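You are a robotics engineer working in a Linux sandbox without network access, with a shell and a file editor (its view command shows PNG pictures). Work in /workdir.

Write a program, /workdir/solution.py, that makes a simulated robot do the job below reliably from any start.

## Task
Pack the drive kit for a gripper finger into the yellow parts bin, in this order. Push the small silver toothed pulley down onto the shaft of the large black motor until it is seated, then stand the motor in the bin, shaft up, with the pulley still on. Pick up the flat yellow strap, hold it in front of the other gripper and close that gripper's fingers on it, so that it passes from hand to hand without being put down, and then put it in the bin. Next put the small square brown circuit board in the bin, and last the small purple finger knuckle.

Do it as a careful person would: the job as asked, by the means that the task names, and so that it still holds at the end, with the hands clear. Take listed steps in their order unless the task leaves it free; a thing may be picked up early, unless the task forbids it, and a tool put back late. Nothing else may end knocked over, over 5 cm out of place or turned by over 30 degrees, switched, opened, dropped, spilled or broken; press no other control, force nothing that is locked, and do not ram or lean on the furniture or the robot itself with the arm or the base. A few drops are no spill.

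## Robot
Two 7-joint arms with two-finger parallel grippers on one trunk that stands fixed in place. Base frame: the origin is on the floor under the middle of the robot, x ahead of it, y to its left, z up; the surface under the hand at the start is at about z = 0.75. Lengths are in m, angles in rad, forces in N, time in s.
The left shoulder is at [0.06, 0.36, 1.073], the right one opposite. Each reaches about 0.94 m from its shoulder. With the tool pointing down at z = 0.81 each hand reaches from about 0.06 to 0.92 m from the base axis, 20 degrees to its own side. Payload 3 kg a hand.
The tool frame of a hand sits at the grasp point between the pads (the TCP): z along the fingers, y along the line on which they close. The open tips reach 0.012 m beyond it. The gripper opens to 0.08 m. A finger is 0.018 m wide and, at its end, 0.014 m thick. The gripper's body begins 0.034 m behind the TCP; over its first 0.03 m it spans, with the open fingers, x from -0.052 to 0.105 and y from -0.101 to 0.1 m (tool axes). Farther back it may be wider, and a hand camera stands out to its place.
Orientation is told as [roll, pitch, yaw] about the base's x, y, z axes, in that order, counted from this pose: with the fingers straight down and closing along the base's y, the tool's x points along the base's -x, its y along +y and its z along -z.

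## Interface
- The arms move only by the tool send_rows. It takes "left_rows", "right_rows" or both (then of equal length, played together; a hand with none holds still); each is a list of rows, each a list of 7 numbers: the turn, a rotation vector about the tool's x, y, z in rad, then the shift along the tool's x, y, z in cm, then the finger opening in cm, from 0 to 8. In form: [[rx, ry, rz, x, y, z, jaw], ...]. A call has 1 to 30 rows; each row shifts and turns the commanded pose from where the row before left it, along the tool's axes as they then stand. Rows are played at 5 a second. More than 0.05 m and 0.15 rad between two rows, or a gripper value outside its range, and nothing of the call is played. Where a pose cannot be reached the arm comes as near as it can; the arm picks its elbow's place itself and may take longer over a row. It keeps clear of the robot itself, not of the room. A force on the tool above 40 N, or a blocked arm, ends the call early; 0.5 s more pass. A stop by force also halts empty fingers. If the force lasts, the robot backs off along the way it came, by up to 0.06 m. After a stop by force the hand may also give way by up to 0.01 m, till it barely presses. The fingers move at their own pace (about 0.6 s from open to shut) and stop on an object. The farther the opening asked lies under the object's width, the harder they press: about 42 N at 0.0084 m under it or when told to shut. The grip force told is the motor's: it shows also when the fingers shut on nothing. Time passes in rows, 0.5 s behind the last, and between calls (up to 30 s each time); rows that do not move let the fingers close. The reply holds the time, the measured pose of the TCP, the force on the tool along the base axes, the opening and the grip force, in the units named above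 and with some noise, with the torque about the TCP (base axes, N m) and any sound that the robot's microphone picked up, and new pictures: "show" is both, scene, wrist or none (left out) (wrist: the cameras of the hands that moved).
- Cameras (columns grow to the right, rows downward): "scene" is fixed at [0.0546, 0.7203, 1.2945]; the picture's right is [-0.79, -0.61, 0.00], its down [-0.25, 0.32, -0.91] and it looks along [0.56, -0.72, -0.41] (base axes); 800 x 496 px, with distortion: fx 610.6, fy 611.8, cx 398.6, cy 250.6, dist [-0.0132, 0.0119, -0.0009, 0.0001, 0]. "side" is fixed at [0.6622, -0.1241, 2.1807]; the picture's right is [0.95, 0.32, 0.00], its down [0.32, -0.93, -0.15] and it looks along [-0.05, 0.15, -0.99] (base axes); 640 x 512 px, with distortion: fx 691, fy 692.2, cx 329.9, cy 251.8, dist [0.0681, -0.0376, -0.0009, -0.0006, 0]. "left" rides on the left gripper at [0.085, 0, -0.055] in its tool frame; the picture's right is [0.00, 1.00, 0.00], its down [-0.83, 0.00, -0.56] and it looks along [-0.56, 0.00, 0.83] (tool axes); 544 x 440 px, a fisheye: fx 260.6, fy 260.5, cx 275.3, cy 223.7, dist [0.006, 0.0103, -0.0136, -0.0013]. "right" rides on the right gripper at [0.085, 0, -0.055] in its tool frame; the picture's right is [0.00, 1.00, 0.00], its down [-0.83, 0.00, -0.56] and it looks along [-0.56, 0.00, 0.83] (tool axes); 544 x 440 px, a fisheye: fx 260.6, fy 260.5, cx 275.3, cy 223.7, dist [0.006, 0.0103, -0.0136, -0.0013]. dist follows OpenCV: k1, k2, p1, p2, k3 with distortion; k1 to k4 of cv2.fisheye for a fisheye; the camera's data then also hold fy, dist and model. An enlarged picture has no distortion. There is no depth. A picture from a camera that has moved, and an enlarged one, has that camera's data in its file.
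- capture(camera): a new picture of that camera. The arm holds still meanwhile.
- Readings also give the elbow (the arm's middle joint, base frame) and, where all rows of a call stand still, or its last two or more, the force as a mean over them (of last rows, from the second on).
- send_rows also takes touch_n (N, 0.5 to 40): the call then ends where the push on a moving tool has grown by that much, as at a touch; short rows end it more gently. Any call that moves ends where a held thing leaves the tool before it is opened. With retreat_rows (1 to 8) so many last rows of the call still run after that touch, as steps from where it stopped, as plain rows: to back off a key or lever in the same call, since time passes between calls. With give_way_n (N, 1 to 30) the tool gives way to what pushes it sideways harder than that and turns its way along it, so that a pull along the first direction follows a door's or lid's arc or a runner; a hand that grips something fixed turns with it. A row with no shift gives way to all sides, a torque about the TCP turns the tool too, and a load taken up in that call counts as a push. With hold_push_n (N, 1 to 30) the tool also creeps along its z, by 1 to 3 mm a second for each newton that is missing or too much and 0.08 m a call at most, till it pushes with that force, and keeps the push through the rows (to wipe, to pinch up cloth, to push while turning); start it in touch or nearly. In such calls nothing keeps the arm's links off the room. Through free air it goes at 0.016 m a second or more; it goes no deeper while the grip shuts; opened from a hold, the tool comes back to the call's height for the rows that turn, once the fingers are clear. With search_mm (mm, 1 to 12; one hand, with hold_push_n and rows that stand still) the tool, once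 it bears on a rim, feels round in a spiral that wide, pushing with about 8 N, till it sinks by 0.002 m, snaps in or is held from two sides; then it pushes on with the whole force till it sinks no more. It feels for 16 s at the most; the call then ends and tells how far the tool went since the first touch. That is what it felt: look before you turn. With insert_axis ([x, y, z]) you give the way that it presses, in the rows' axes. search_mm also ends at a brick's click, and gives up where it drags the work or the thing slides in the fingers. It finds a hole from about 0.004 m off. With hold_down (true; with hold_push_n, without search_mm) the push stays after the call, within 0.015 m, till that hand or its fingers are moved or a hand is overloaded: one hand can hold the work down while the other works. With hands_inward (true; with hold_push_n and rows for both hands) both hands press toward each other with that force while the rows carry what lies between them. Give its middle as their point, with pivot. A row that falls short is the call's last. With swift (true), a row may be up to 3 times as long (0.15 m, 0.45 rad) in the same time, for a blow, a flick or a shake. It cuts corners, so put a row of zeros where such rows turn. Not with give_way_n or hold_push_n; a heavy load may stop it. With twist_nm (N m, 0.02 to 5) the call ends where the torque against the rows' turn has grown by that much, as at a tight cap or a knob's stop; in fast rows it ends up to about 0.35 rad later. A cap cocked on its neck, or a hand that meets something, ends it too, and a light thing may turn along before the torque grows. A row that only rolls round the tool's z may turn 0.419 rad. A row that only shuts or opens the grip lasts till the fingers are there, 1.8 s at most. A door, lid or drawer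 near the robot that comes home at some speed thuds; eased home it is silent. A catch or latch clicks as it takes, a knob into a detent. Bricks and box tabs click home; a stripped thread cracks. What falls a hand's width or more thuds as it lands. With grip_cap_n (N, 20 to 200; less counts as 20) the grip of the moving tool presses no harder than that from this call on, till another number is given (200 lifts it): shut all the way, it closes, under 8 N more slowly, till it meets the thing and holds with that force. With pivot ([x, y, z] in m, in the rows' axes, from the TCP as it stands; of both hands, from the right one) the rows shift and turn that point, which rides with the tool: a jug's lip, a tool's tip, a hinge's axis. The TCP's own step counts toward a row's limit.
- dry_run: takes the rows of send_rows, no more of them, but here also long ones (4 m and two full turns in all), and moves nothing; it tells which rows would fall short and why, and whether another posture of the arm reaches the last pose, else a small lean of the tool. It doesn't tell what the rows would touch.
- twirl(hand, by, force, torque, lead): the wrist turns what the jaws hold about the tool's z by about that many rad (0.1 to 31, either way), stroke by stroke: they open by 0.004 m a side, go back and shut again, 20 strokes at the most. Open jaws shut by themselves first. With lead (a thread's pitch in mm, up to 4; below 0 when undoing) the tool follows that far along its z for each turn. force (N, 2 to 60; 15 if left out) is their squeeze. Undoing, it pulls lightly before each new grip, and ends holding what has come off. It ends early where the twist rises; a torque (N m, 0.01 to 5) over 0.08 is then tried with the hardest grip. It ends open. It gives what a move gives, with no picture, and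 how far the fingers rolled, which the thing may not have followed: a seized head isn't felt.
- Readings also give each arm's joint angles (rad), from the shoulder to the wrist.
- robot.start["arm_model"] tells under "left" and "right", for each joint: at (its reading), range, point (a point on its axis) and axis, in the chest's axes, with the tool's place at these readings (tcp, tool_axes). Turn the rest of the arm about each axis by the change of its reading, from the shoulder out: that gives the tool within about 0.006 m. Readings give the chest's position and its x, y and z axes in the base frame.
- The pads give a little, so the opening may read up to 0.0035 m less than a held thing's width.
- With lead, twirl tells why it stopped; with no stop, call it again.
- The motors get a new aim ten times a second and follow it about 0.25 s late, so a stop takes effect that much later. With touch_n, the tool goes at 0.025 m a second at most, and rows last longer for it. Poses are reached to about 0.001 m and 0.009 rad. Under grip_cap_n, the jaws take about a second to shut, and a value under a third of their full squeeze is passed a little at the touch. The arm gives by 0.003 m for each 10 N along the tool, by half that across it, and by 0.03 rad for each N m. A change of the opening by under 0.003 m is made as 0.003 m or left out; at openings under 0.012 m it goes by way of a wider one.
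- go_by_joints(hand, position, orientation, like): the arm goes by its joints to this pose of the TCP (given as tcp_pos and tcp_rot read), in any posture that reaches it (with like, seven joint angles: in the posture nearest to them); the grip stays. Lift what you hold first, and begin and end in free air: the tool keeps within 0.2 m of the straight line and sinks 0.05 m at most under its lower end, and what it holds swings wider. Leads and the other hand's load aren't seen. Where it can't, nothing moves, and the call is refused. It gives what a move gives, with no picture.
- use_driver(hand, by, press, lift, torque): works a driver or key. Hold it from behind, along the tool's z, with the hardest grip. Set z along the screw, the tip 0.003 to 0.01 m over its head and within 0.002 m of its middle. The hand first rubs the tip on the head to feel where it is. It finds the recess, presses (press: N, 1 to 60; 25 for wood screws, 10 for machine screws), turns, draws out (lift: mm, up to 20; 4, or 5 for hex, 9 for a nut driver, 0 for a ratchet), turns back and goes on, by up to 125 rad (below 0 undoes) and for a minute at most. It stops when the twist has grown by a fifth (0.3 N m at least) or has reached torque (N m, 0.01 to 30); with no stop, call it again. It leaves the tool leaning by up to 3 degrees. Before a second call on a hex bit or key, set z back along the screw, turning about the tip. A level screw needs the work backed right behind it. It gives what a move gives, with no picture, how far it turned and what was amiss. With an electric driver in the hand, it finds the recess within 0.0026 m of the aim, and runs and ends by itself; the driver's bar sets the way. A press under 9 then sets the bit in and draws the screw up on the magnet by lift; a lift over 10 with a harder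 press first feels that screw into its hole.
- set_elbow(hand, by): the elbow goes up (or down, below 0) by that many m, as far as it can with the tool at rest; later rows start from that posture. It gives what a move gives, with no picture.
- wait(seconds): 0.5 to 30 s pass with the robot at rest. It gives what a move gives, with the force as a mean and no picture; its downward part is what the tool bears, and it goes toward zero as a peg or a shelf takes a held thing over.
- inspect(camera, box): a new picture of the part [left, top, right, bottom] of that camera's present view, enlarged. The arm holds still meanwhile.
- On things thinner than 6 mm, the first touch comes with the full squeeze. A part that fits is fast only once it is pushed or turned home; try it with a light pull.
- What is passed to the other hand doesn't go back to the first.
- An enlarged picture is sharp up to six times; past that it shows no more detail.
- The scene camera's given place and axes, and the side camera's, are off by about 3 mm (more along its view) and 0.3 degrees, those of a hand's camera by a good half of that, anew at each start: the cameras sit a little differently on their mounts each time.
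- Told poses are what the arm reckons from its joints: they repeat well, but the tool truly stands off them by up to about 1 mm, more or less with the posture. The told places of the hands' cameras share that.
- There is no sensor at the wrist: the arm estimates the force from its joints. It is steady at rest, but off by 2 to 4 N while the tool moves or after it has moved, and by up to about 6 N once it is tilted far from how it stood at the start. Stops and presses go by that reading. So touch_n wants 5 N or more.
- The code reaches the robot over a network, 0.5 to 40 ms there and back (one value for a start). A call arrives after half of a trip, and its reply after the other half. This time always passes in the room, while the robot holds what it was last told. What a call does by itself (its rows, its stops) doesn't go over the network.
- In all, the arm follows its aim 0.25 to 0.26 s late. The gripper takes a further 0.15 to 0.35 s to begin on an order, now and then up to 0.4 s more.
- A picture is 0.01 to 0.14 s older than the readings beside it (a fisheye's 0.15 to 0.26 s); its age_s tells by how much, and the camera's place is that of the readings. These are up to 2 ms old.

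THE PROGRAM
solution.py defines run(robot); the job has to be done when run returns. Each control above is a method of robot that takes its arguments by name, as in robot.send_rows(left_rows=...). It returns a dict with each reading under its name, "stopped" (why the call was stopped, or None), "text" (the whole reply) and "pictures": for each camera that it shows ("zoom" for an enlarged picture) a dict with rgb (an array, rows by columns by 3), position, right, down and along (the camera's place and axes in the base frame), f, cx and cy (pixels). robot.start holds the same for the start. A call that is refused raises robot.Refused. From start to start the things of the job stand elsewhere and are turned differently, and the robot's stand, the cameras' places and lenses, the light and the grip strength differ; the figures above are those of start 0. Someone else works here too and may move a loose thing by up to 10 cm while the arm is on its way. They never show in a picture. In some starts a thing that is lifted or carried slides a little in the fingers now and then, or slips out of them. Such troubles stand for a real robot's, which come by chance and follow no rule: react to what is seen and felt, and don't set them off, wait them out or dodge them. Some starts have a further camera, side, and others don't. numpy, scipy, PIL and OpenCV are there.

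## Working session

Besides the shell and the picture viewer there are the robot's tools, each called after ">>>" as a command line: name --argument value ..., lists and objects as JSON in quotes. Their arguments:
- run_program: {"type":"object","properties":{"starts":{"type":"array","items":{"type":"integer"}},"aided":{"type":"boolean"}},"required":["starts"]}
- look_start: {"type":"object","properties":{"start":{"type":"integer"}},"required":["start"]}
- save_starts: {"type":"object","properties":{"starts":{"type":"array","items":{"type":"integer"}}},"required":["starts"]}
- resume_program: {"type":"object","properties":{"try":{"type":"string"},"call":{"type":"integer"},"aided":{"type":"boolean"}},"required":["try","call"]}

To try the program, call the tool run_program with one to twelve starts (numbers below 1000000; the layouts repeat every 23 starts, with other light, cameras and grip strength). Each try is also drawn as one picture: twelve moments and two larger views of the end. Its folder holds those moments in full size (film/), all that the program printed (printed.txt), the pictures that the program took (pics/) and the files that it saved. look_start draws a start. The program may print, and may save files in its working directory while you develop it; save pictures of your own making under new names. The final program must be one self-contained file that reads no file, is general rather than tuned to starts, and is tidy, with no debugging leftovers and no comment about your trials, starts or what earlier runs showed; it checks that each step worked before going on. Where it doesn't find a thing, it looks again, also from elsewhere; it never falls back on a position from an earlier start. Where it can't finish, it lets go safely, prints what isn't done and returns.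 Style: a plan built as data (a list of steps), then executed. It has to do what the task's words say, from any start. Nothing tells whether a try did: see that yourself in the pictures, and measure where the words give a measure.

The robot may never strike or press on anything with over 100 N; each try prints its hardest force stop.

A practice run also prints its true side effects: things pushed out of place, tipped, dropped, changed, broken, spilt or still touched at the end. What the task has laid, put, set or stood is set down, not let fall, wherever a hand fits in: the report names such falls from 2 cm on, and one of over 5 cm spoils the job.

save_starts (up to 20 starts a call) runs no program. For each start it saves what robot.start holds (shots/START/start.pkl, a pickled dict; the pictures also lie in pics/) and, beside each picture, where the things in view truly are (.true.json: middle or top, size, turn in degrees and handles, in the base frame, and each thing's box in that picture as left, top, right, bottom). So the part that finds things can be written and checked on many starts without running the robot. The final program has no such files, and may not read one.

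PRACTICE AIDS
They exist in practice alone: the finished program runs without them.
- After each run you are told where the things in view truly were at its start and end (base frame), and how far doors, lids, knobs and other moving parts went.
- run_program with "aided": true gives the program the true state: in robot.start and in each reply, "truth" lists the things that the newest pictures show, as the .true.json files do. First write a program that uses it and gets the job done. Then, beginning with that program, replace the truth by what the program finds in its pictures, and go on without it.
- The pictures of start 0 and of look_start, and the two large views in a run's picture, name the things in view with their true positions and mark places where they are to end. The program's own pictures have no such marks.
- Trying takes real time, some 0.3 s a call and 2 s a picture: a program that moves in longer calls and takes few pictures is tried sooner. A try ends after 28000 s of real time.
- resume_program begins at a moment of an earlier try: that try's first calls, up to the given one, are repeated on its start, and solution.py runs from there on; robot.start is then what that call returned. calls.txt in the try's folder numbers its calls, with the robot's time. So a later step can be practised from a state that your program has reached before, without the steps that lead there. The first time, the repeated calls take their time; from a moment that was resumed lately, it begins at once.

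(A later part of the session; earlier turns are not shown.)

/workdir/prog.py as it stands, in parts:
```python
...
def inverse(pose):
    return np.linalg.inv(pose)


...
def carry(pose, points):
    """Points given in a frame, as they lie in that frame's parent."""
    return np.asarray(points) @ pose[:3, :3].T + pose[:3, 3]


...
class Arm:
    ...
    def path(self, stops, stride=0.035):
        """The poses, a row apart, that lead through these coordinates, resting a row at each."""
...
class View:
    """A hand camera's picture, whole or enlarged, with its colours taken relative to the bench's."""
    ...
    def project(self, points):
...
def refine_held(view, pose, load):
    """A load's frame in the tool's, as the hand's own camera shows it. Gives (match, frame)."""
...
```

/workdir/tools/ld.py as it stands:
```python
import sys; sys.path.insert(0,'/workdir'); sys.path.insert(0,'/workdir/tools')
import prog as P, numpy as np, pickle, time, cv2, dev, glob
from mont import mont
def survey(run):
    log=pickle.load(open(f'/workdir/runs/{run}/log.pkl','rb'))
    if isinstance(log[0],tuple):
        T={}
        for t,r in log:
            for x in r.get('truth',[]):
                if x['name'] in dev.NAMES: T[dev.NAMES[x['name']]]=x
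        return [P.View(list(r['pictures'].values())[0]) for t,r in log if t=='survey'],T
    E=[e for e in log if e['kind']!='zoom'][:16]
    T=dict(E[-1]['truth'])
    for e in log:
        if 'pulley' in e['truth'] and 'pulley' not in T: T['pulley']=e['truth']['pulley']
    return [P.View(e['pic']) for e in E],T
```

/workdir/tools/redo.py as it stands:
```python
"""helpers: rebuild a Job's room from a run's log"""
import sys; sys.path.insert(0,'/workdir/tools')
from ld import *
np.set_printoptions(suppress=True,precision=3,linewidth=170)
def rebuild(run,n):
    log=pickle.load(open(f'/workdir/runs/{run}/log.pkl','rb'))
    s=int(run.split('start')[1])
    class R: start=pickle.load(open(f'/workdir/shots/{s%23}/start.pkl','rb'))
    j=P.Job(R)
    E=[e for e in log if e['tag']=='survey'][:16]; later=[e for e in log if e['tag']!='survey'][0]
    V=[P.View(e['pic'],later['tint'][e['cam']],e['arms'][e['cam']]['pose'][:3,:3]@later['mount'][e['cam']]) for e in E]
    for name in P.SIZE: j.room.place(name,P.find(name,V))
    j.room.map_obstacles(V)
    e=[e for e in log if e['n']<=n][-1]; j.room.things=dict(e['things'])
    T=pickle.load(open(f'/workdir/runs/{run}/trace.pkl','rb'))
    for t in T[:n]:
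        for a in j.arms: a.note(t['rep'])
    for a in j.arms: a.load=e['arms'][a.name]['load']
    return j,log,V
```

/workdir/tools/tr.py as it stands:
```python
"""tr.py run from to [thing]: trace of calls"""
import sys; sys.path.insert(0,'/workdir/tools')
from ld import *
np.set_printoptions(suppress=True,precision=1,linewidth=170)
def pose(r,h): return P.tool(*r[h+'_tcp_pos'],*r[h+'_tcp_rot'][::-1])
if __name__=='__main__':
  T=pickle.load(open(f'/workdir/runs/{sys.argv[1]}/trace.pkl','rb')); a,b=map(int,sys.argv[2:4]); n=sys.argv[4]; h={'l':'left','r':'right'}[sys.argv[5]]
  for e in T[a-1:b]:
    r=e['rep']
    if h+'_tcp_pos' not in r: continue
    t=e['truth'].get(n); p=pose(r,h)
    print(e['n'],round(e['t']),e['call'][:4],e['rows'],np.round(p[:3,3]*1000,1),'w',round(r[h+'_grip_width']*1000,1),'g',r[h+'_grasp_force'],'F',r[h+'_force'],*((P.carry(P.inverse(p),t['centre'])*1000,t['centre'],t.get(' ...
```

>>> run_program --starts '[5,18,110,111,112,113]' --aided true

```text
start 5: the program ran to its end; ended at 480 s after 247 calls; force stops 0; side effects: none; picture: runs/020_start5/film.png
truly, at the start (base frame, m): large stepper motor shaft middle [0.754, -0.034, 0.809], turned to -0.0 degrees (shut 0.0, open 360.0); large stepper motor middle [0.75, -0.036, 0.775], turned -149.0 degrees; spares bin top [0.732, 0.162, 0.754], turned -5.0 degrees; yellow motor strap middle [0.642, -0.237, 0.752], turned -159.0 degrees; parts bin middle [0.732, 0.162, 0.812], turned -5.0 degrees; brown prototype board middle [0.562, 0.125, 0.752], turned -171.0 degrees; small purple finger knuckle middle [0.492, 0.444, 0.756], turned -179.0 degrees; boom forearm middle [0.717, -0.358, 1.056], turned to 0.0 degrees (shut 0.0, open 25.0); boom signal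 wire middle [0.735, -0.283, 0.98]; boom servo wire middle [0.747, -0.288, 0.966]; boom upper link middle [0.712, -0.389, 0.987], turned to -0.0 degrees (shut 0.0, open 20.0); boom video cable middle [0.781, -0.294, 0.98]; camera head middle [0.843, -0.214, 1.034], turned to 0.0 degrees (shut 0.0, open 40.0); camera head lead middle [0.826, -0.262, 1.01]; lens focus ring middle [0.872, -0.177, 1.041], turned to 0.0 degrees (shut 0.0, open 120.0); boom turntable middle [0.757, -0.299, 0.852], turned to -0.0 degrees (shut 0.0, open 20.0)
truly, at the end (base frame, m): large stepper motor shaft middle [0.702, 0.153, 0.813], turned to -0.1 degrees (shut 0.0, open 360.0); large stepper motor middle [0.707, 0.153, 0.779], turned -5.0 degrees; spares bin top [0.732, 0.162, 0.754], turned -5.0 degrees; yellow motor strap middle [0.739, 0.094, 0.756], turned 173.0 degrees; parts bin middle [0.732, 0.162, 0.812], turned -5.0 degrees; brown prototype board middle [0.769, 0.113, 0.758], turned 76.0 degrees; small purple finger knuckle middle [0.754, 0.102, 0.766], turned -3.0 degrees; bottle cap middle [0.51, -0.65, 0.966], turned 90.0 degrees; water bottle middle [0.51, -0.65, 0.854], turned 90.0 degrees; boom forearm middle [0.717, -0.358, 1.056], turned to 0.0 degrees (shut 0.0, open 25.0); boom upper link middle [0.712, -0.389, 0.987], turned to -0.0 degrees (shut 0.0, open 20.0)
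truly, parts that move: large stepper motor shaft turns from 0 (shut) to 360 (open) degrees: -0 at the start, -0.1 to -0 on the way, -0.1 at the end; boom forearm turns from 0 (shut) to 25 (open) degrees: 0 at the start, 0 to 0 on the way, 0 at the end; boom upper link turns from 0 (shut) to 20 (open) degrees: -0 at the start, -0 to -0 on the way, -0 at the end; camera head turns from 0 (shut) to 40 (open) degrees: 0 at the start, 0 to 0 on the way, 0 at the end; lens focus ring turns from 0 (shut) to 120 (open) degrees: 0 at the start, 0 to 0 on the way, 0 at the end; boom turntable turns from 0 (shut) to 20 (open) degrees: -0 at the start, -0 to -0 on the way, -0 at the end; press lever turns from 0 (shut) to 125 (open) degrees: -0 at the start, -0 to -0 on the way, -0 at the end; press ram slides from 0 (shut) to 34 (open) mm: 0 at the start, 0 to 0 on the way, 0 at the end
#120 LOAD strap r  [-35.5   0.7  11.3] tilt 0 depth 2.4 moved [-1.5  0.7  1.3] err [-0.9  0.8  0.7]
#126 SHIFT strap True 3.7
#141 LOAD strap r unclear [-31.    0.   -3.9] tilt 24 depth 7.9 moved [0. 0. 0.] err [ 0.2  0.2 -0.8]
#148 LOAD strap r  [-33.   -0.5   5.4] tilt 14 depth 2.4 moved [-1.9 -0.5  9.3] err [-1.7 -0.2  5.7]
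#184 LOAD board l  [ 0.9 -0.2 11.1] tilt 0 depth 3.0 moved [ 0.9 -0.2  1.1] err [-0.8 -0.2  0.5]
#190 SHIFT board True 5.3
#214 board is at [0.769, 0.113, 0.758] 76.0 6 was [0.768, 0.103, 0.778]
#247 sim 480s real 642s cpu 99s calls 247

start 18: the program ran to its end; ended at 486 s after 245 calls; force stops 0; side effects: none; picture: runs/020_start18/film.png
truly, at the start (base frame, m): large stepper motor shaft middle [0.411, -0.077, 0.809], turned to 0.0 degrees (shut 0.0, open 360.0); large stepper motor middle [0.413, -0.073, 0.775], turned 66.0 degrees; spares bin top [0.657, 0.046, 0.754], turned -55.0 degrees; yellow motor strap middle [0.572, -0.17, 0.752], turned -114.0 degrees; parts bin middle [0.657, 0.046, 0.812], turned -55.0 degrees; brown prototype board middle [0.596, -0.372, 0.752], turned -127.0 degrees; small purple finger knuckle middle [0.663, 0.294, 0.756], turned 174.0 degrees; boom forearm middle [0.667, -0.458, 1.056], turned to 0.0 degrees (shut 0.0, open 25.0); boom signal wire middle [0.685, -0.383, 0.98]; boom upper link middle [0.662, -0.489, 0.987], turned to -0.0 degrees (shut 0.0, open 20.0); boom servo wire middle [0.697, -0.388, 0.966]; boom video cable middle [0.731, -0.394, 0.98]; camera head lead middle [0.776, -0.362, 1.01]; camera head middle [0.793, -0.313, 1.034], turned to 0.0 degrees (shut 0.0, open 40.0); lens focus ring middle [0.822, -0.277, 1.041], turned to 0.0 degrees (shut 0.0, open 120.0); boom turntable middle [0.707, -0.399, 0.852], turned to -0.0 degrees (shut 0.0, open 20.0)
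truly, at the end (base frame, m): large stepper motor shaft middle [0.632, 0.06, 0.813], turned to 0.1 degrees (shut 0.0, open 360.0); large stepper motor middle [0.628, 0.058, 0.779], turned -145.0 degrees; spares bin top [0.657, 0.046, 0.754], turned -55.0 degrees; yellow motor strap middle [0.608, 0.002, 0.756], turned -55.0 degrees; parts bin middle [0.657, 0.046, 0.812], turned -55.0 degrees; brown prototype board middle [0.628, -0.029, 0.759], turned -160.0 degrees; small purple finger knuckle middle [0.616, -0.009, 0.768], turned -55.0 degrees; boom forearm middle [0.667, -0.458, 1.056], turned to 0.0 degrees (shut 0.0, open 25.0); bottle cap middle [0.46, -0.75, 0.966], turned 90.0 degrees; boom upper link middle [0.662, -0.489, 0.987], turned to -0.0 degrees (shut 0.0, open 20.0); boom signal wire middle [0.685, -0.383, 0.98]; boom servo wire middle [0.697, -0.388, 0.966]; boom video cable middle [0.731, -0.394, 0.98]; water bottle middle [0.46, -0.75, 0.854], turned 90.0 degrees; press lever middle [0.766, 0.48, 1.031], turned to -0.0 degrees (shut 0.0, open 125.0)
truly, parts that move: large stepper motor shaft turns from 0 (shut) to 360 (open) degrees: 0 at the start, 0 to 0.3 on the way, 0.1 at the end; boom forearm turns from 0 (shut) to 25 (open) degrees: 0 at the start, 0 to 0 on the way, 0 at the end; boom upper link turns from 0 (shut) to 20 (open) degrees: -0 at the start, -0 to -0 on the way, -0 at the end; camera head turns from 0 (shut) to 40 (open) degrees: 0 at the start, 0 to 0 on the way, 0 at the end; lens focus ring turns from 0 (shut) to 120 (open) degrees: 0 at the start, 0 to 0 on the way, 0 at the end; boom turntable turns from 0 (shut) to 20 (open) degrees: -0 at the start, -0 to -0 on the way, -0 at the end; press lever turns from 0 (shut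) to 125 (open) degrees: -0 at the start, -0 to -0 on the way, -0 at the end; press ram slides from 0 (shut) to 34 (open) mm: 0 at the start, 0 to 0 on the way, 0 at the end
#126 SHIFT strap True 4.0
#182 LOAD board r  [-7.5 -1.  11.6] tilt 0 depth 2.4 moved [-0.5 -1.   1.6] err [ 2.4 -1.9  0.7]
#188 SHIFT board True 4.9
#217 SHIFT knuckle False 0.1
#245 sim 486s real 621s cpu 88s calls 245

start 110: the program ran to its end; ended at 477 s after 245 calls; force stops 0; side effects: none; picture: runs/020_start110/film.png
truly, at the start (base frame, m): large stepper motor shaft middle [0.411, -0.077, 0.809], turned to 0.0 degrees (shut 0.0, open 360.0); large stepper motor middle [0.413, -0.073, 0.775], turned 66.0 degrees; spares bin top [0.657, 0.046, 0.754], turned -55.0 degrees; yellow motor strap middle [0.572, -0.17, 0.752], turned -114.0 degrees; parts bin middle [0.657, 0.046, 0.812], turned -55.0 degrees; brown prototype board middle [0.596, -0.372, 0.752], turned -127.0 degrees; small purple finger knuckle middle [0.663, 0.294, 0.756], turned 174.0 degrees; boom forearm middle [0.667, -0.458, 1.056], turned to 0.0 degrees (shut 0.0, open 25.0); boom signal wire middle [0.685, -0.383, 0.98]; boom upper link middle [0.662, -0.489, 0.987], turned to -0.0 degrees (shut 0.0, open 20.0); boom servo wire middle [0.697, -0.388, 0.966]; boom video cable middle [0.731, -0.394, 0.98]; camera head lead middle [0.776, -0.362, 1.01]; camera head middle [0.793, -0.314, 1.034], turned to 0.0 degrees (shut 0.0, open 40.0); lens focus ring middle [0.822, -0.277, 1.041], turned to 0.0 degrees (shut 0.0, open 120.0); press lever middle [0.766, 0.48, 1.031], turned to -0.0 degrees (shut 0.0, open 125.0)
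truly, at the end (base frame, m): large stepper motor shaft middle [0.636, 0.061, 0.813], turned to -0.0 degrees (shut 0.0, open 360.0); large stepper motor middle [0.632, 0.058, 0.779], turned -145.0 degrees; spares bin top [0.657, 0.046, 0.754], turned -55.0 degrees; yellow motor strap middle [0.615, 0.003, 0.756], turned -57.0 degrees; parts bin middle [0.657, 0.046, 0.812], turned -55.0 degrees; brown prototype board middle [0.632, -0.009, 0.76], turned -148.0 degrees; small purple finger knuckle middle [0.622, -0.008, 0.768], turned -58.0 degrees; boom forearm middle [0.667, -0.458, 1.056], turned to 0.0 degrees (shut 0.0, open 25.0); bottle cap middle [0.46, -0.75, 0.966], turned 90.0 degrees; boom upper link middle [0.662, -0.489, 0.987], turned to -0.0 degrees (shut 0.0, open 20.0); boom signal wire middle [0.685, -0.383, 0.98]; boom servo wire middle [0.697, -0.388, 0.966]; water bottle middle [0.46, -0.75, 0.854], turned 90.0 degrees; boom video cable middle [0.731, -0.394, 0.98]; press lever middle [0.766, 0.48, 1.031], turned to -0.0 degrees (shut 0.0, open 125.0)
truly, parts that move: large stepper motor shaft turns from 0 (shut) to 360 (open) degrees: 0 at the start, 0 to 0 on the way, -0 at the end; boom forearm turns from 0 (shut) to 25 (open) degrees: 0 at the start, 0 to 0 on the way, 0 at the end; boom upper link turns from 0 (shut) to 20 (open) degrees: -0 at the start, -0 to -0 on the way, -0 at the end; camera head turns from 0 (shut) to 40 (open) degrees: 0 at the start, 0 to 0 on the way, 0 at the end; lens focus ring turns from 0 (shut) to 120 (open) degrees: 0 at the start, 0 to 0 on the way, 0 at the end; press lever turns from 0 (shut) to 125 (open) degrees: -0 at the start, -0 to -0 on the way, -0 at the end; boom turntable turns from 0 (shut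) to 20 (open) degrees: -0 at the start, -0 to -0 on the way, -0 at the end; press ram slides from 0 (shut) to 34 (open) mm: 0 at the start, 0 to 0 on the way, 0 at the end
#125 SHIFT strap True 3.9
#188 SHIFT board True 5.4
#245 sim 477s real 641s cpu 85s calls 245

start 111: the program ran to its end; ended at 464 s after 233 calls; force stops 1, the hardest at 40 N; side effects: none; picture: runs/020_start111/film.png
truly, at the start (base frame, m): large stepper motor shaft middle [0.514, -0.27, 0.809], turned to 0.0 degrees (shut 0.0, open 360.0); large stepper motor middle [0.514, -0.274, 0.775], turned -96.0 degrees; spares bin top [0.749, 0.189, 0.754], turned -90.0 degrees; yellow motor strap middle [0.68, -0.174, 0.752], turned 87.0 degrees; parts bin middle [0.749, 0.189, 0.812], turned -90.0 degrees; brown prototype board middle [0.752, -0.073, 0.752], turned 71.0 degrees; small purple finger knuckle middle [0.703, -0.017, 0.756], turned 170.0 degrees; boom forearm middle [0.767, -0.458, 1.056], turned to 0.0 degrees (shut 0.0, open 25.0); boom upper link middle [0.762, -0.489, 0.987], turned to -0.0 degrees (shut 0.0, open 20.0); boom signal wire middle [0.785, -0.383, 0.98]; boom servo wire middle [0.797, -0.388, 0.966]; boom video cable middle [0.831, -0.394, 0.98]; camera head lead middle [0.876, -0.362, 1.01]; camera head middle [0.893, -0.314, 1.034], turned to 0.0 degrees (shut 0.0, open 40.0); boom turntable middle [0.807, -0.399, 0.852], turned to -0.0 degrees (shut 0.0, open 20.0); bottle cap middle [0.56, -0.75, 0.966], turned 90.0 degrees
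truly, at the end (base frame, m): large stepper motor shaft middle [0.739, 0.221, 0.813], turned to 0.1 degrees (shut 0.0, open 360.0); large stepper motor middle [0.743, 0.221, 0.779], turned 0.0 degrees; spares bin top [0.749, 0.189, 0.754], turned -90.0 degrees; yellow motor strap middle [0.686, 0.183, 0.756], turned 92.0 degrees; parts bin middle [0.749, 0.189, 0.812], turned -90.0 degrees; brown prototype board middle [0.695, 0.151, 0.76], turned -3.0 degrees; small purple finger knuckle middle [0.682, 0.137, 0.768], turned 85.0 degrees; bottle cap middle [0.56, -0.75, 0.966], turned 90.0 degrees; boom forearm middle [0.767, -0.458, 1.056], turned to 0.0 degrees (shut 0.0, open 25.0); boom upper link middle [0.762, -0.489, 0.987], turned to -0.0 degrees (shut 0.0, open 20.0)
truly, parts that move: large stepper motor shaft turns from 0 (shut) to 360 (open) degrees: 0 at the start, 0 to 0.1 on the way, 0.1 at the end; boom forearm turns from 0 (shut) to 25 (open) degrees: 0 at the start, 0 to 0 on the way, 0 at the end; boom upper link turns from 0 (shut) to 20 (open) degrees: -0 at the start, -0 to -0 on the way, -0 at the end; camera head turns from 0 (shut) to 40 (open) degrees: 0 at the start, 0 to 0 on the way, 0 at the end; boom turntable turns from 0 (shut) to 20 (open) degrees: -0 at the start, -0 to -0 on the way, -0 at the end; press lever turns from 0 (shut) to 125 (open) degrees: -0 at the start, -0 to -0 on the way, -0 at the end; lens focus ring turns from 0 (shut) to 120 (open) degrees: 0 at the start, 0 to 0 on the way, 0 at the end; press ram slides from 0 (shut) to 34 (open) mm: 0 at the start, 0 to 0 on the way, 0 at the end
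#162 stopped in row 8 (right hand): the force on the tool passed its limit at 40 N (the readings are from after the stop); the commande
#173 SHIFT board True 5.7
#233 sim 464s real 612s cpu 91s calls 233

start 112: the program ran to its end; ended at 472 s after 257 calls; force stops 0; side effects: none; picture: runs/020_start112/film.png
truly, at the start (base frame, m): large stepper motor shaft middle [0.511, -0.196, 0.809], turned to 0.0 degrees (shut 0.0, open 360.0); large stepper motor middle [0.514, -0.199, 0.775], turned -45.0 degrees; spares bin top [0.704, 0.177, 0.754], turned -137.0 degrees; yellow motor strap middle [0.574, -0.09, 0.752], turned 158.0 degrees; parts bin middle [0.704, 0.177, 0.812], turned -137.0 degrees; brown prototype board middle [0.447, 0.013, 0.752], turned 75.0 degrees; small purple finger knuckle middle [0.598, -0.003, 0.756], turned -179.0 degrees; boom forearm middle [0.717, -0.358, 1.056], turned to 0.0 degrees (shut 0.0, open 25.0); boom signal wire middle [0.735, -0.283, 0.98]; boom upper link middle [0.712, -0.389, 0.987], turned to -0.0 degrees (shut 0.0, open 20.0); boom servo wire middle [0.747, -0.288, 0.966]; boom video cable middle [0.781, -0.294, 0.98]; camera head lead middle [0.826, -0.262, 1.01]; camera head middle [0.843, -0.214, 1.034], turned to 0.0 degrees (shut 0.0, open 40.0); lens focus ring middle [0.872, -0.177, 1.041], turned to 0.0 degrees (shut 0.0, open 120.0); boom turntable middle [0.757, -0.299, 0.852], turned to -0.0 degrees (shut 0.0, open 20.0)
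truly, at the end (base frame, m): large stepper motor shaft middle [0.712, 0.202, 0.813], turned to 0.0 degrees (shut 0.0, open 360.0); large stepper motor middle [0.716, 0.205, 0.779], turned 43.0 degrees; spares bin top [0.704, 0.177, 0.754], turned -137.0 degrees; yellow motor strap middle [0.653, 0.21, 0.756], turned 46.0 degrees; parts bin middle [0.704, 0.177, 0.812], turned -137.0 degrees; brown prototype board middle [0.637, 0.196, 0.76], turned -50.0 degrees; small purple finger knuckle middle [0.644, 0.195, 0.768], turned -136.0 degrees; bottle cap middle [0.51, -0.65, 0.966], turned 90.0 degrees; water bottle middle [0.51, -0.65, 0.854], turned 90.0 degrees; boom forearm middle [0.717, -0.358, 1.056], turned to 0.0 degrees (shut 0.0, open 25.0); boom upper link middle [0.712, -0.389, 0.987], turned to -0.0 degrees (shut 0.0, open 20.0)
truly, parts that move: large stepper motor shaft turns from 0 (shut) to 360 (open) degrees: 0 at the start, 0 to 0 on the way, 0 at the end; boom forearm turns from 0 (shut) to 25 (open) degrees: 0 at the start, 0 to 0 on the way, 0 at the end; boom upper link turns from 0 (shut) to 20 (open) degrees: -0 at the start, -0 to -0 on the way, -0 at the end; camera head turns from 0 (shut) to 40 (open) degrees: 0 at the start, 0 to 0 on the way, 0 at the end; lens focus ring turns from 0 (shut) to 120 (open) degrees: 0 at the start, 0 to 0 on the way, 0 at the end; boom turntable turns from 0 (shut) to 20 (open) degrees: -0 at the start, -0 to 0.1 on the way, 0.1 at the end; press lever turns from 0 (shut) to 125 (open) degrees: -0 at the start, -0 to -0 on the way, -0 at the end; press ram slides from 0 (shut) to 34 (open) mm: 0 at the start, 0 to 0 on the way, 0 at the end
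#52 stopped in row 4 (left hand): the held thing left the tool; the commanded pose is now the measured one
#53 slide the pulley onto the motor's shaft: the pulley slipped out of the left hand
#179 stopped in row 7 (left hand): the held thing left the tool; the commanded pose is now the measured one thud
#180 put the circuit board in the bin: the board slipped out of the left hand
#203 SHIFT board True 5.6
#257 sim 472s real 612s cpu 94s calls 257

start 113: the program ran to its end; ended at 359 s after 202 calls; force stops 1, the hardest at 40 N; side effects: none; picture: runs/020_start113/film.png
truly, at the start (base frame, m): large stepper motor shaft middle [0.586, -0.031, 0.809], turned to -0.0 degrees (shut 0.0, open 360.0); large stepper motor middle [0.582, -0.03, 0.775], turned 171.0 degrees; spares bin top [0.657, 0.176, 0.754], turned -72.0 degrees; yellow motor strap middle [0.649, -0.151, 0.752], turned -6.0 degrees; parts bin middle [0.657, 0.176, 0.812], turned -72.0 degrees; brown prototype board middle [0.5, -0.224, 0.752], turned 137.0 degrees; small purple finger knuckle middle [0.492, 0.374, 0.756], turned -48.0 degrees; boom forearm middle [0.667, -0.408, 1.056], turned to 0.0 degrees (shut 0.0, open 25.0); boom signal wire middle [0.685, -0.333, 0.98]; boom servo wire middle [0.697, -0.338, 0.966]; camera head middle [0.793, -0.264, 1.034], turned to 0.0 degrees (shut 0.0, open 40.0); boom video cable middle [0.731, -0.344, 0.98]; camera head lead middle [0.776, -0.312, 1.01]; boom upper link middle [0.662, -0.439, 0.987], turned to -0.0 degrees (shut 0.0, open 20.0); lens focus ring middle [0.822, -0.227, 1.041], turned to 0.0 degrees (shut 0.0, open 120.0); press lever middle [0.766, 0.53, 1.031], turned to -0.0 degrees (shut 0.0, open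 125.0)
truly, at the end (base frame, m): large stepper motor shaft middle [0.634, 0.203, 0.813], turned to -0.1 degrees (shut 0.0, open 360.0); large stepper motor middle [0.63, 0.202, 0.779], turned -163.0 degrees; spares bin top [0.657, 0.176, 0.754], turned -72.0 degrees; yellow motor strap middle [0.596, 0.151, 0.756], turned -72.0 degrees; parts bin middle [0.657, 0.176, 0.812], turned -72.0 degrees; brown prototype board middle [0.607, 0.116, 0.759], turned 9.0 degrees; small purple finger knuckle middle [0.61, 0.107, 0.766], turned 100.0 degrees; bottle cap middle [0.46, -0.7, 0.966], turned 90.0 degrees; boom forearm middle [0.667, -0.408, 1.056], turned to 0.0 degrees (shut 0.0, open 25.0); boom upper link middle [0.662, -0.439, 0.987], turned to -0.0 degrees (shut 0.0, open 20.0); water bottle middle [0.46, -0.7, 0.854], turned 90.0 degrees; boom signal wire middle [0.685, -0.333, 0.98]; boom servo wire middle [0.697, -0.338, 0.966]; boom video cable middle [0.731, -0.344, 0.98]; press lever middle [0.766, 0.53, 1.031], turned to -0.0 degrees (shut 0.0, open 125.0)
truly, parts that move: large stepper motor shaft turns from 0 (shut) to 360 (open) degrees: -0 at the start, -0.1 to -0 on the way, -0.1 at the end; boom forearm turns from 0 (shut) to 25 (open) degrees: 0 at the start, 0 to 0 on the way, 0 at the end; camera head turns from 0 (shut) to 40 (open) degrees: 0 at the start, 0 to 0 on the way, 0 at the end; boom upper link turns from 0 (shut) to 20 (open) degrees: -0 at the start, -0 to -0 on the way, -0 at the end; lens focus ring turns from 0 (shut) to 120 (open) degrees: 0 at the start, 0 to 0 on the way, 0 at the end; press lever turns from 0 (shut) to 125 (open) degrees: -0 at the start, -0 to -0 on the way, -0 at the end; boom turntable turns from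 0 (shut) to 20 (open) degrees: -0 at the start, -0 to -0 on the way, -0 at the end; press ram slides from 0 (shut) to 34 (open) mm: 0 at the start, 0 to 0 on the way, 0 at the end
#156 stopped in row 8 (left hand): the force on the tool passed its limit at 40 N (the readings are from after the stop); the commanded
#202 sim 359s real 487s cpu 59s calls 202
```

```bash
cd /workdir && python tools/tr.py 020_start111 159 166 board r; python tools/tr.py 020_start113 153 160 board l; python tools/tr.py 020_start5 142 156 strap r;python tools/tr.py 020_start5 150 156 strap l; python tools/tr.py 020_start112 49 54 pulley l;  python tools/tr.py 020_start112 174 181 board l; for s in 5 111 113; do n=$(grep -m1 'done: press' runs/020_start$s/full.txt | sed 's/.*#\([0-9]*\)\].*/\1/');  python tools/tr.py 020_start$s $((n-6)) $((n)) pulley l | grep -v "\[ *3[34]"; python tools/tr.py 020_start$s $((n-6)) $((n)) pulley r | grep -v "\[ *3[34]"; done; grep -h thread runs/020*/full.txt
```

```text
159 300 send 8 [763.4 -77.8 762.3] w 52.0 g 0.6 F [0.7, 0.0, 0.4] [-12.4  -0.9  10.3] [0.752, -0.073, 0.752] 0  
160 303 send 1 [763.3 -77.9 762.4] w 33.1 g 20.5 F [0.9, -0.2, -0.1] [-12.   -0.1  10.4] [0.752, -0.074, 0.752] 0  
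161 305 send 7 [758.8 -74.7 772.5] w 33.0 g 20.3 F [4.8, -2.6, 4.5] [-13.1  -0.3   9.6] [0.752, -0.072, 0.758] 22  
162 307 send 8 [758.5 -75.2 765.2] w 33.3 g 18.7 F [1.4, -2.5, -0.9] [-12.4  -0.6   6.2] [0.751, -0.072, 0.754] 7 stopped in row 8 (right hand): the force on the tool passed its limit  
163 308 send 1 [758.4 -75.2 765.2] w 33.0 g 41.0 F [1.4, -2.7, -1.1] [-12.    0.4   6.4] [0.751, -0.073, 0.754] 7  
164 309 send 4 [758.8 -75.7 804.6] w 33.0 g 40.6 F [2.4, -2.3, -1.4] [-12.2   0.    5.7] [0.751, -0.073, 0.794] 7  
165 310 wait 0 [758.8 -75.9 805.1] w 33.0 g 40.9 F [2.6, -2.4, -1.2] [-12.5  -0.2   6.1] [0.751, -0.073, 0.794] 7  
153 263 send 8 [ 506.4 -217.   762.5] w 51.9 g 0.1 F [-0.4, -0.8, 0.6] [-9.5  0.1 10.5] [0.5, -0.224, 0.752] 0  
154 265 send 1 [ 506.5 -217.   762.5] w 33.1 g 19.2 F [-0.2, -0.8, 0.6] [-9.5  0.  10.5] [0.5, -0.224, 0.752] 0  
155 267 send 7 [ 502.2 -222.8  772.5] w 33.1 g 19.4 F [0.8, 1.4, 7.6] [-9.5  0.5 10.3] [0.5, -0.226, 0.759] 25  
156 269 send 8 [ 503.7 -221.3  764.8] w 33.4 g 18.1 F [0.2, -0.9, 0.3] [-9.1 -0.2  6.4] [0.5, -0.225, 0.755] 9 stopped in row 8 (left hand): the force on the tool passed its limit a 
157 270 send 1 [ 503.8 -221.3  764.8] w 33.1 g 27.9 F [0.3, -0.7, 0.2] [-9.1 -0.2  6.4] [0.5, -0.225, 0.755] 9  
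158 271 send 4 [ 503.6 -221.3  805.1] w 33.1 g 28.6 F [-0.4, -0.8, -0.4] [-9.1 -0.1  6.7] [0.5, -0.225, 0.795] 9  
159 272 wait 0 [ 503.6 -221.3  804.9] w 33.1 g 28.1 F [-0.4, -1.0, -0.5] [-9.1 -0.1  6.5] [0.5, -0.225, 0.795] 9  
142 241 send 30 [ 549.5  -14.2 1041.8] w 16.8 g 34.1 F [-3.1, -0.5, -0.4] [-31.8  -0.7   0.1] [0.55, -0.003, 1.012] 89  
143 242 send 2 [ 550.2  -10.4 1049.9] w 16.8 g 33.9 F [-4.0, -0.4, -0.8] [-31.4  -0.2  -0.4] [0.55, 0.002, 1.021] 92  
144 243 send 1 [ 550.1  -10.5 1049.8] w 16.8 g 33.9 F [-4.0, -0.4, -1.0] [-31.4  -0.1  -0.3] [0.55, 0.002, 1.021] 92  
145 249 send 28 [ 550.4  -10.6 1049.7] w 16.8 g 33.9 F [-4.7, -0.9, 0.5] [-31.3  -0.4  -0.2] [0.55, 0.002, 1.021] 92  
146 250 wait 0 [ 550.4  -10.5 1049.7] w 16.8 g 33.8 F [-4.5, -0.8, 0.5] [-31.3  -0.4  -0.3] [0.55, 0.002, 1.021] 92  
149 254 send 3 [ 550.5  -10.6 1049.7] w 16.8 g 34.1 F [-3.5, -0.7, 0.6] [-31.3  -0.5  -0.2] [0.55, 0.002, 1.021] 92  
150 256 send 9 [ 550.4  -10.6 1049.7] w 16.8 g 34.2 F [-3.6, -0.9, 0.9] [-31.3  -0.4  -0.2] [0.55, 0.002, 1.021] 92  
151 257 send 1 [ 550.4  -10.5 1049.8] w 16.8 g 33.9 F [-3.8, -0.7, 0.8] [-31.4  -0.4  -0.3] [0.55, 0.002, 1.021] 92  
152 258 send 1 [ 550.4  -10.5 1049.8] w 35.8 g 0.2 F [-3.8, -0.8, 0.7] [-31.4  -0.4  -0.3] [0.55, 0.002, 1.021] 92  
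153 260 send 6 [ 550.6  -83.8 1017.8] w 35.8 g 0.1 F [-3.6, -0.1, 0.0] [-32.   -0.4  79.7] [0.55, 0.002, 1.021] 92  
154 266 send 30 [ 339.1 -459.9 1119.7] w 35.8 g 0.0 F [2.1, 0.3, 1.1] [-210.   462.1   99.6] [0.55, 0.002, 1.021] 92  
155 267 send 1 [ 339.3 -459.6 1119.6] w 35.8 g 0.0 F [1.9, 0.3, 1.1] [-209.5  462.    99.1] [0.55, 0.002, 1.021] 92  
156 273 send 26 [ 339.9 -459.8 1119.5] w 35.8 g 0.1 F [-1.2, 0.2, 0.8] [-245.3  660.4   79.3] [0.587, 0.2, 1.041] 172  
150 256 send 9 [549.5  16.9 986.3] w 35.8 g 0.1 F [0.5, 1.0, 2.5] [-36.7  -0.2   8.9] [0.55, 0.002, 1.021] 92  
151 257 send 1 [549.6  16.9 986.3] w 16.6 g 34.3 F [0.7, 0.2, 2.5] [-36.8  -0.3   8.6] [0.55, 0.002, 1.021] 92  
152 258 send 1 [549.6  16.9 986.3] w 16.6 g 33.9 F [0.6, 0.3, 2.5] [-36.8  -0.3   8.6] [0.55, 0.002, 1.021] 92  
153 260 send 6 [549.5  16.8 986.3] w 16.6 g 33.8 F [0.5, 0.4, 2.4] [-36.8  -0.2   8.5] [0.55, 0.002, 1.021] 92  
154 266 send 30 [549.5  16.9 986.3] w 16.6 g 34.3 F [0.1, 0.5, 1.6] [-36.8  -0.2   8.6] [0.55, 0.002, 1.021] 92  
155 267 send 1 [549.5  16.9 986.4] w 16.6 g 34.5 F [0.0, 0.6, 1.6] [-36.7  -0.2   8.6] [0.55, 0.002, 1.021] 92  
156 273 send 26 [ 550.2  200.2 1049. ] w 16.6 g 34.3 F [1.0, -1.8, 0.1] [-36.8   0.    8.1] [0.587, 0.2, 1.041] 172  
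49 76 send 19 [678.1 -51.1 778.5] w 35.6 g 0.2 F [-0.5, 1.0, 0.8] [-2.3  0.1 20.5] [0.68, -0.05, 0.758] 0  
50 78 send 8 [678.3 -51.2 766.1] w 35.6 g 0.2 F [-0.8, -0.3, 1.0] [-2.1  0.3  8.1] [0.68, -0.05, 0.758] 0  
51 79 send 1 [678.4 -51.  766.2] w 17.2 g 27.0 F [-0.3, -1.0, 0.9] [-2.7 -0.3  8.2] [0.681, -0.05, 0.758] 1  
52 81 send 4 [678.3 -50.9 805.9] w 0.0 g 21.3 F [-1.3, 0.3, -2.3] [-2.2  0.8 47.9] [0.68, -0.049, 0.758] 0 stopped in row 4 (left hand): the held thing left the tool; the comman 
53 82 wait 0 [678.3 -51.  805.9] w 0.0 g 21.0 F [-1.2, 0.3, -2.3] [-2.2  0.9 47.9] [0.68, -0.049, 0.758] 0  
54 87 send 3 [678.4 -50.5 866.3] w 0.0 g 20.7 F [-1.1, 0.3, -1.6] [ -1.6   0.6 108.3] [0.68, -0.049, 0.758] 0  
174 310 send 1 [436.   15.  765.1] w 33.2 g 26.6 F [1.7, 1.4, -1.3] [-17.4   0.5   4.6] [0.449, 0.012, 0.753] 4  
175 312 send 4 [435.9  14.9 804.7] w 33.2 g 26.4 F [0.9, 1.6, -3.7] [-17.3   0.6   4.2] [0.449, 0.012, 0.793] 4  
176 313 wait 0 [435.9  14.9 804.6] w 33.2 g 26.8 F [0.9, 1.7, -3.7] [-17.2   0.6   4.1] [0.449, 0.012, 0.793] 4  
179 317 send 11 [559.2 127.8 900.4] w 13.7 g 0.1 F [-0.2, -1.2, -3.0] [-17.2 -28.5 150.7] [0.52, 0.112, 0.752] 0 stopped in row 7 (left hand): the held thing left the tool; the comman thud
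180 318 wait 0 [559.1 127.7 900.3] w 0.0 g 19.7 F [-0.6, -0.6, -2.8] [-17.3 -28.4 150.5] [0.52, 0.112, 0.752] 0  
181 338 send 7 [561.9 131.2 863.8] w 0.0 g 19.7 F [-1.0, -0.8, -0.6] [68.2 -5.7 99.7] [0.52, 0.112, 0.752] 0  
75 103 send 1 [753.8 -34.6 930.2] w 0.0 g 26.4 F [-0.9, 0.1, 0.6] [ -0.6   0.3 119.2] [0.754, -0.034, 0.811] 0  
76 104 send 2 [753.8 -33.6 929.9] w 0.0 g 26.5 F [-1.2, -0.1, 0.2] [  0.2  -0.4 118.9] [0.754, -0.034, 0.811] 0  
77 108 send 19 [753.6 -33.4 841.5] w 0.0 g 26.2 F [-1.4, -0.9, 2.3] [ 0.2 -0.7 30.5] [0.754, -0.034, 0.811] 0  
78 110 send 7 [754.  -34.3 831. ] w 0.0 g 26.5 F [-0.6, 0.0, 1.2] [-0.2  0.2 20. ] [0.754, -0.034, 0.811] 0  
79 113 send 10 [755.  -33.7 829.6] w 0.0 g 26.3 F [-9.9, -4.5, 30.0] [ 0.3 -0.2 19.6] [0.755, -0.034, 0.81] 0  snap
80 115 send 6 [753.8 -33.8 911.8] w 0.0 g 26.2 F [-1.6, 0.9, -0.4] [ -0.5  -1.  101.8] [0.755, -0.034, 0.81] 0  
81 116 send 1 [753.9 -33.8 911.9] w 79.5 g 0.0 F [-1.5, 1.0, -0.2] [ -0.4  -0.9 101.9] [0.755, -0.034, 0.81] 0  
77 102 send 1 [ 514.7 -269.7  929.8] w 0.0 g 32.2 F [0.8, 0.8, -0.7] [  0.6   0.9 118.8] [0.514, -0.269, 0.811] 0  
78 104 send 2 [ 513.4 -268.9  929.8] w 0.0 g 32.9 F [0.9, 0.9, -0.7] [ -0.7   0.2 118.8] [0.514, -0.269, 0.811] 0  
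79 108 send 19 [ 513.8 -268.8  841.9] w 0.0 g 32.4 F [0.7, -1.0, -0.3] [-0.1 -0.2 30.9] [0.514, -0.269, 0.811] 0  
80 110 send 7 [ 514.3 -269.4  831.5] w 0.0 g 32.7 F [0.8, -1.1, 1.0] [ 0.4  0.4 20.5] [0.514, -0.269, 0.811] 0 stopped in row 7 (right hand): the force on the tool changed by as muc 
81 112 send 10 [ 514.3 -269.4  830.4] w 0.0 g 32.6 F [-9.8, -3.1, 30.8] [ 0.3 -0.6 20.4] [0.514, -0.27, 0.81] 0  snap
82 114 send 6 [ 514.2 -270.4  918. ] w 0.0 g 32.8 F [1.4, -0.5, -0.4] [  0.8   0.2 108. ] [0.514, -0.27, 0.81] 0  
83 116 send 1 [ 514.2 -270.4  918. ] w 80.0 g 0.0 F [1.3, -0.5, -0.4] [  0.8   0.4 108. ] [0.514, -0.27, 0.81] 0  
72 94 send 11 [585.8 -31.9 833.3] w 16.6 g 29.5 F [-0.2, -0.9, 0.5] [1.5 0.3 8.3] [0.587, -0.031, 0.825] 1 stopped in row 6 (left hand): the force on the tool changed by as much 
73 97 send 10 [584.9 -31.8 818.4] w 16.6 g 29.3 F [1.2, -0.4, 1.8] [1.3 0.2 8.4] [0.586, -0.031, 0.81] 0 stopped in row 10 (left hand): it sank and bears again, or is held fro snap
74 98 send 1 [584.8 -31.8 818.3] w 33.6 g 0.0 F [1.3, 0.1, 0.8] [1.4 0.3 8.3] [0.586, -0.031, 0.81] 0  
75 100 send 6 [584.8 -31.1 918.2] w 33.6 g 0.0 F [1.6, 0.4, -1.2] [  0.5   0.6 108.2] [0.586, -0.031, 0.81] 0  
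76 101 wait 0 [584.8 -31.1 918.1] w 33.6 g 0.0 F [1.3, 0.5, -1.2] [  0.5   0.6 108.1] [0.586, -0.031, 0.81] 0  
[96s #65]        thread True 3 calls 6s [-0.1 -0.6 -1.6]
[94s #67]        thread True 4 calls 9s [-0.8  0.5 -1.5]
[118s #77]        thread True 4 calls 9s [-1.5 -0.4 -0.8]
[97s #73]        thread True 4 calls 8s [-0.4 -0.2  0.1]
[100s #67]        thread True 4 calls 9s [-0.9  1.3 -0.5]
[93s #65]        thread True 3 calls 6s [-0.7 -0.3 -0.6]
```

View /workdir/runs/020_start112/film.png

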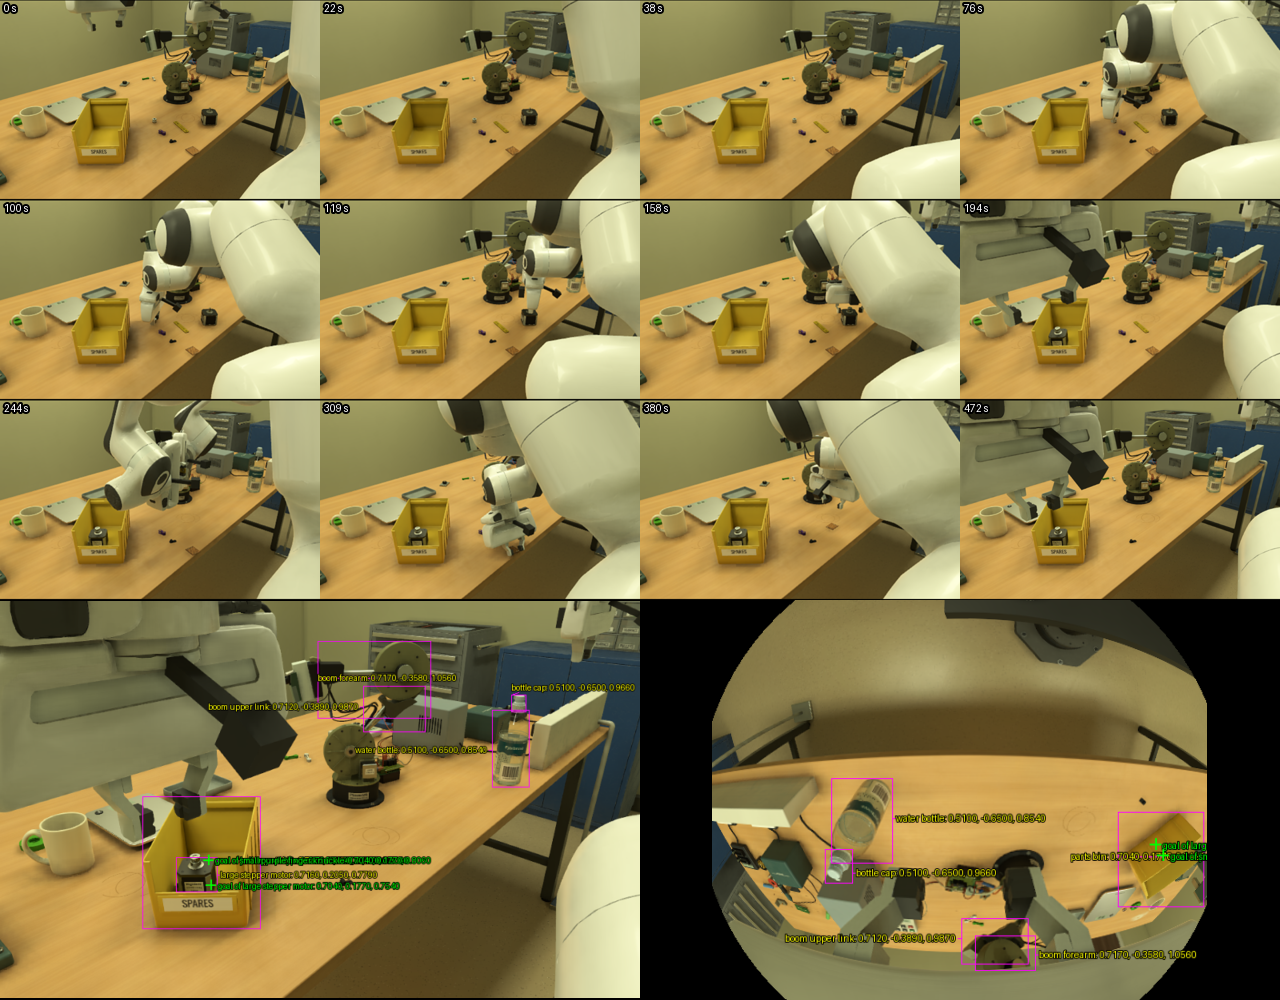

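```bash
cd /workdir && python - <<'E'
import sys; sys.path.insert(0,'/workdir/tools')
from redo import *
ims=[]
for run in ('020_start5','019_start18','019_start49','020_start112','020_start113'):
    log=pickle.load(open(f'/workdir/runs/{run}/log.pkl','rb'))
    E=[(i,e) for i,e in enumerate(log) if e['tag']=='load strap' and e['kind']=='zoom']
    for i,e in (E[-2:] if run!='019_start18' else E[:1]):
        a=e['arms'][e['cam']]; v=P.View(e['pic'],e['tint'][e['cam']],a['pose'][:3,:3]@e['mount'][e['cam']])
        fit,h=P.refine_held(v,a['pose'],a['load'])
        im=np.ascontiguousarray(e['pic']['rgb'][...,::-1])
        for held,col in((a['load'][1],(255,0,0)),(h,(0,0,255))):
            for pts in P.EDGES['strap'][1:]:
                cv2.polylines(im,[cv2.convexHull(v.project(P.carry(a['pose']@held,pts)).astype(np.int32))],True,col,1)
        cv2.putText(im,f'{run[4:]} {fit:.2f}',(5,30),0,1,(0,0,255),2)
        ims.append(cv2.resize(im,(420,420),interpolation=cv2.INTER_AREA))
cv2.imwrite('v/a.png',np.vstack([np.hstack(ims[i:i+3]) for i in(0,3,6)]))
E
```

```text
(no output)
```

View /workdir/v/a.png

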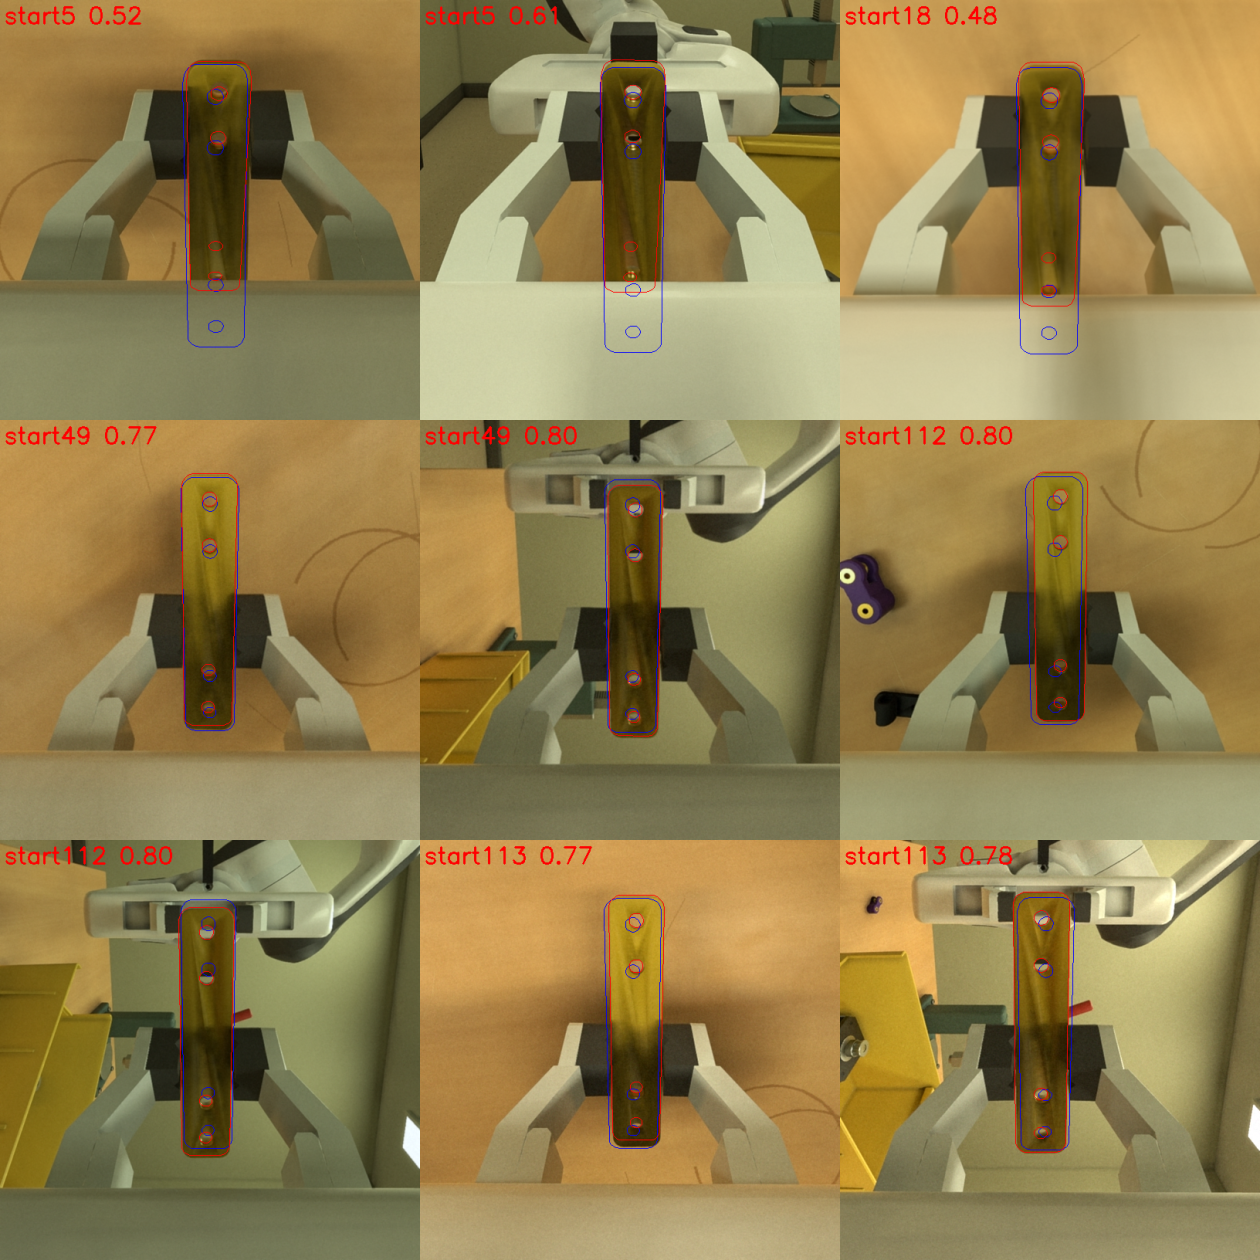

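```bash
cd /workdir && cat > tools/h1.py <<'E'
import sys; sys.path.insert(0,'/workdir/tools')
from redo import *
R={}
for run in sys.argv[1:]:
    log=pickle.load(open(f'{run}/log.pkl','rb'))
    for e in log:
        if e['tag'].startswith('load') and e['kind']=='zoom':
            a=e['arms'][e['cam']]; n=a['load'][0]
            if n not in e['truth'] or len(R.get(n,[]))>60: continue
            v=P.View(e['pic'],e['tint'][e['cam']],a['pose'][:3,:3]@e['mount'][e['cam']])
            fit,h=P.refine_held(v,a['pose'],a['load'])
            err=(P.carry(h,(0,0,P.SIZE[n][2]/2))-P.carry(P.inverse(a['pose']),e['truth'][n]['centre']))*1000
            R.setdefault(n,[]).append((round(fit,2),round(float(np.linalg.norm(err)),1)))
for n,r in R.items(): print(n,' '.join(f'{f:.2f}:{e}' for f,e in sorted(r)))
E
python tools/h1.py runs/020_start*/ runs/019_start{5,49,52,68,8}
```

```text
pulley 0.43:12.5 0.54:11.4 0.60:1.8 0.76:1.4 0.78:0.6 0.78:1.2 0.78:1.3 0.78:1.6 0.79:1.8 0.79:2.1 0.80:6.2 0.81:1.1 0.81:1.5 0.81:1.5 0.82:1.6 0.82:1.7 0.83:1.3 0.85:0.5 0.85:1.0 0.86:0.8 0.86:0.9 0.86:1.0 0.86:1.8 0.87:0.7 0.87:1.2 0.87:2.0 0.91:1.7
strap 0.52:7.3 0.61:5.9 0.75:2.2 0.76:1.4 0.76:2.6 0.77:1.5 0.77:1.8 0.77:1.9 0.77:2.1 0.77:2.1 0.77:2.2 0.77:2.8 0.78:0.9 0.78:1.0 0.78:1.6 0.79:1.4 0.79:1.6 0.79:1.6 0.79:2.0 0.79:3.1 0.80:1.0 0.80:1.5 0.80:1.8 0.80:1.9 0.81:1.4 0.81:2.0 0.82:0.9 0.82:1.2 0.83:0.6 0.87:1.1
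board 0.73:2.3 0.73:4.5 0.74:1.1 0.80:1.3 0.80:3.1 0.81:0.9 0.84:0.6 0.85:0.9 0.85:2.1 0.86:0.8 0.86:0.9 0.86:1.0 0.86:2.8 0.87:0.5 0.87:1.4 0.87:1.4 0.88:2.1 0.90:1.5 0.90:2.2 0.91:1.4 0.92:1.5
knuckle 0.90:1.9 0.92:1.6 0.92:2.1 0.93:1.0 0.93:1.2 0.94:0.9 0.94:1.9 0.94:2.5 0.94:2.9 0.96:1.7
```

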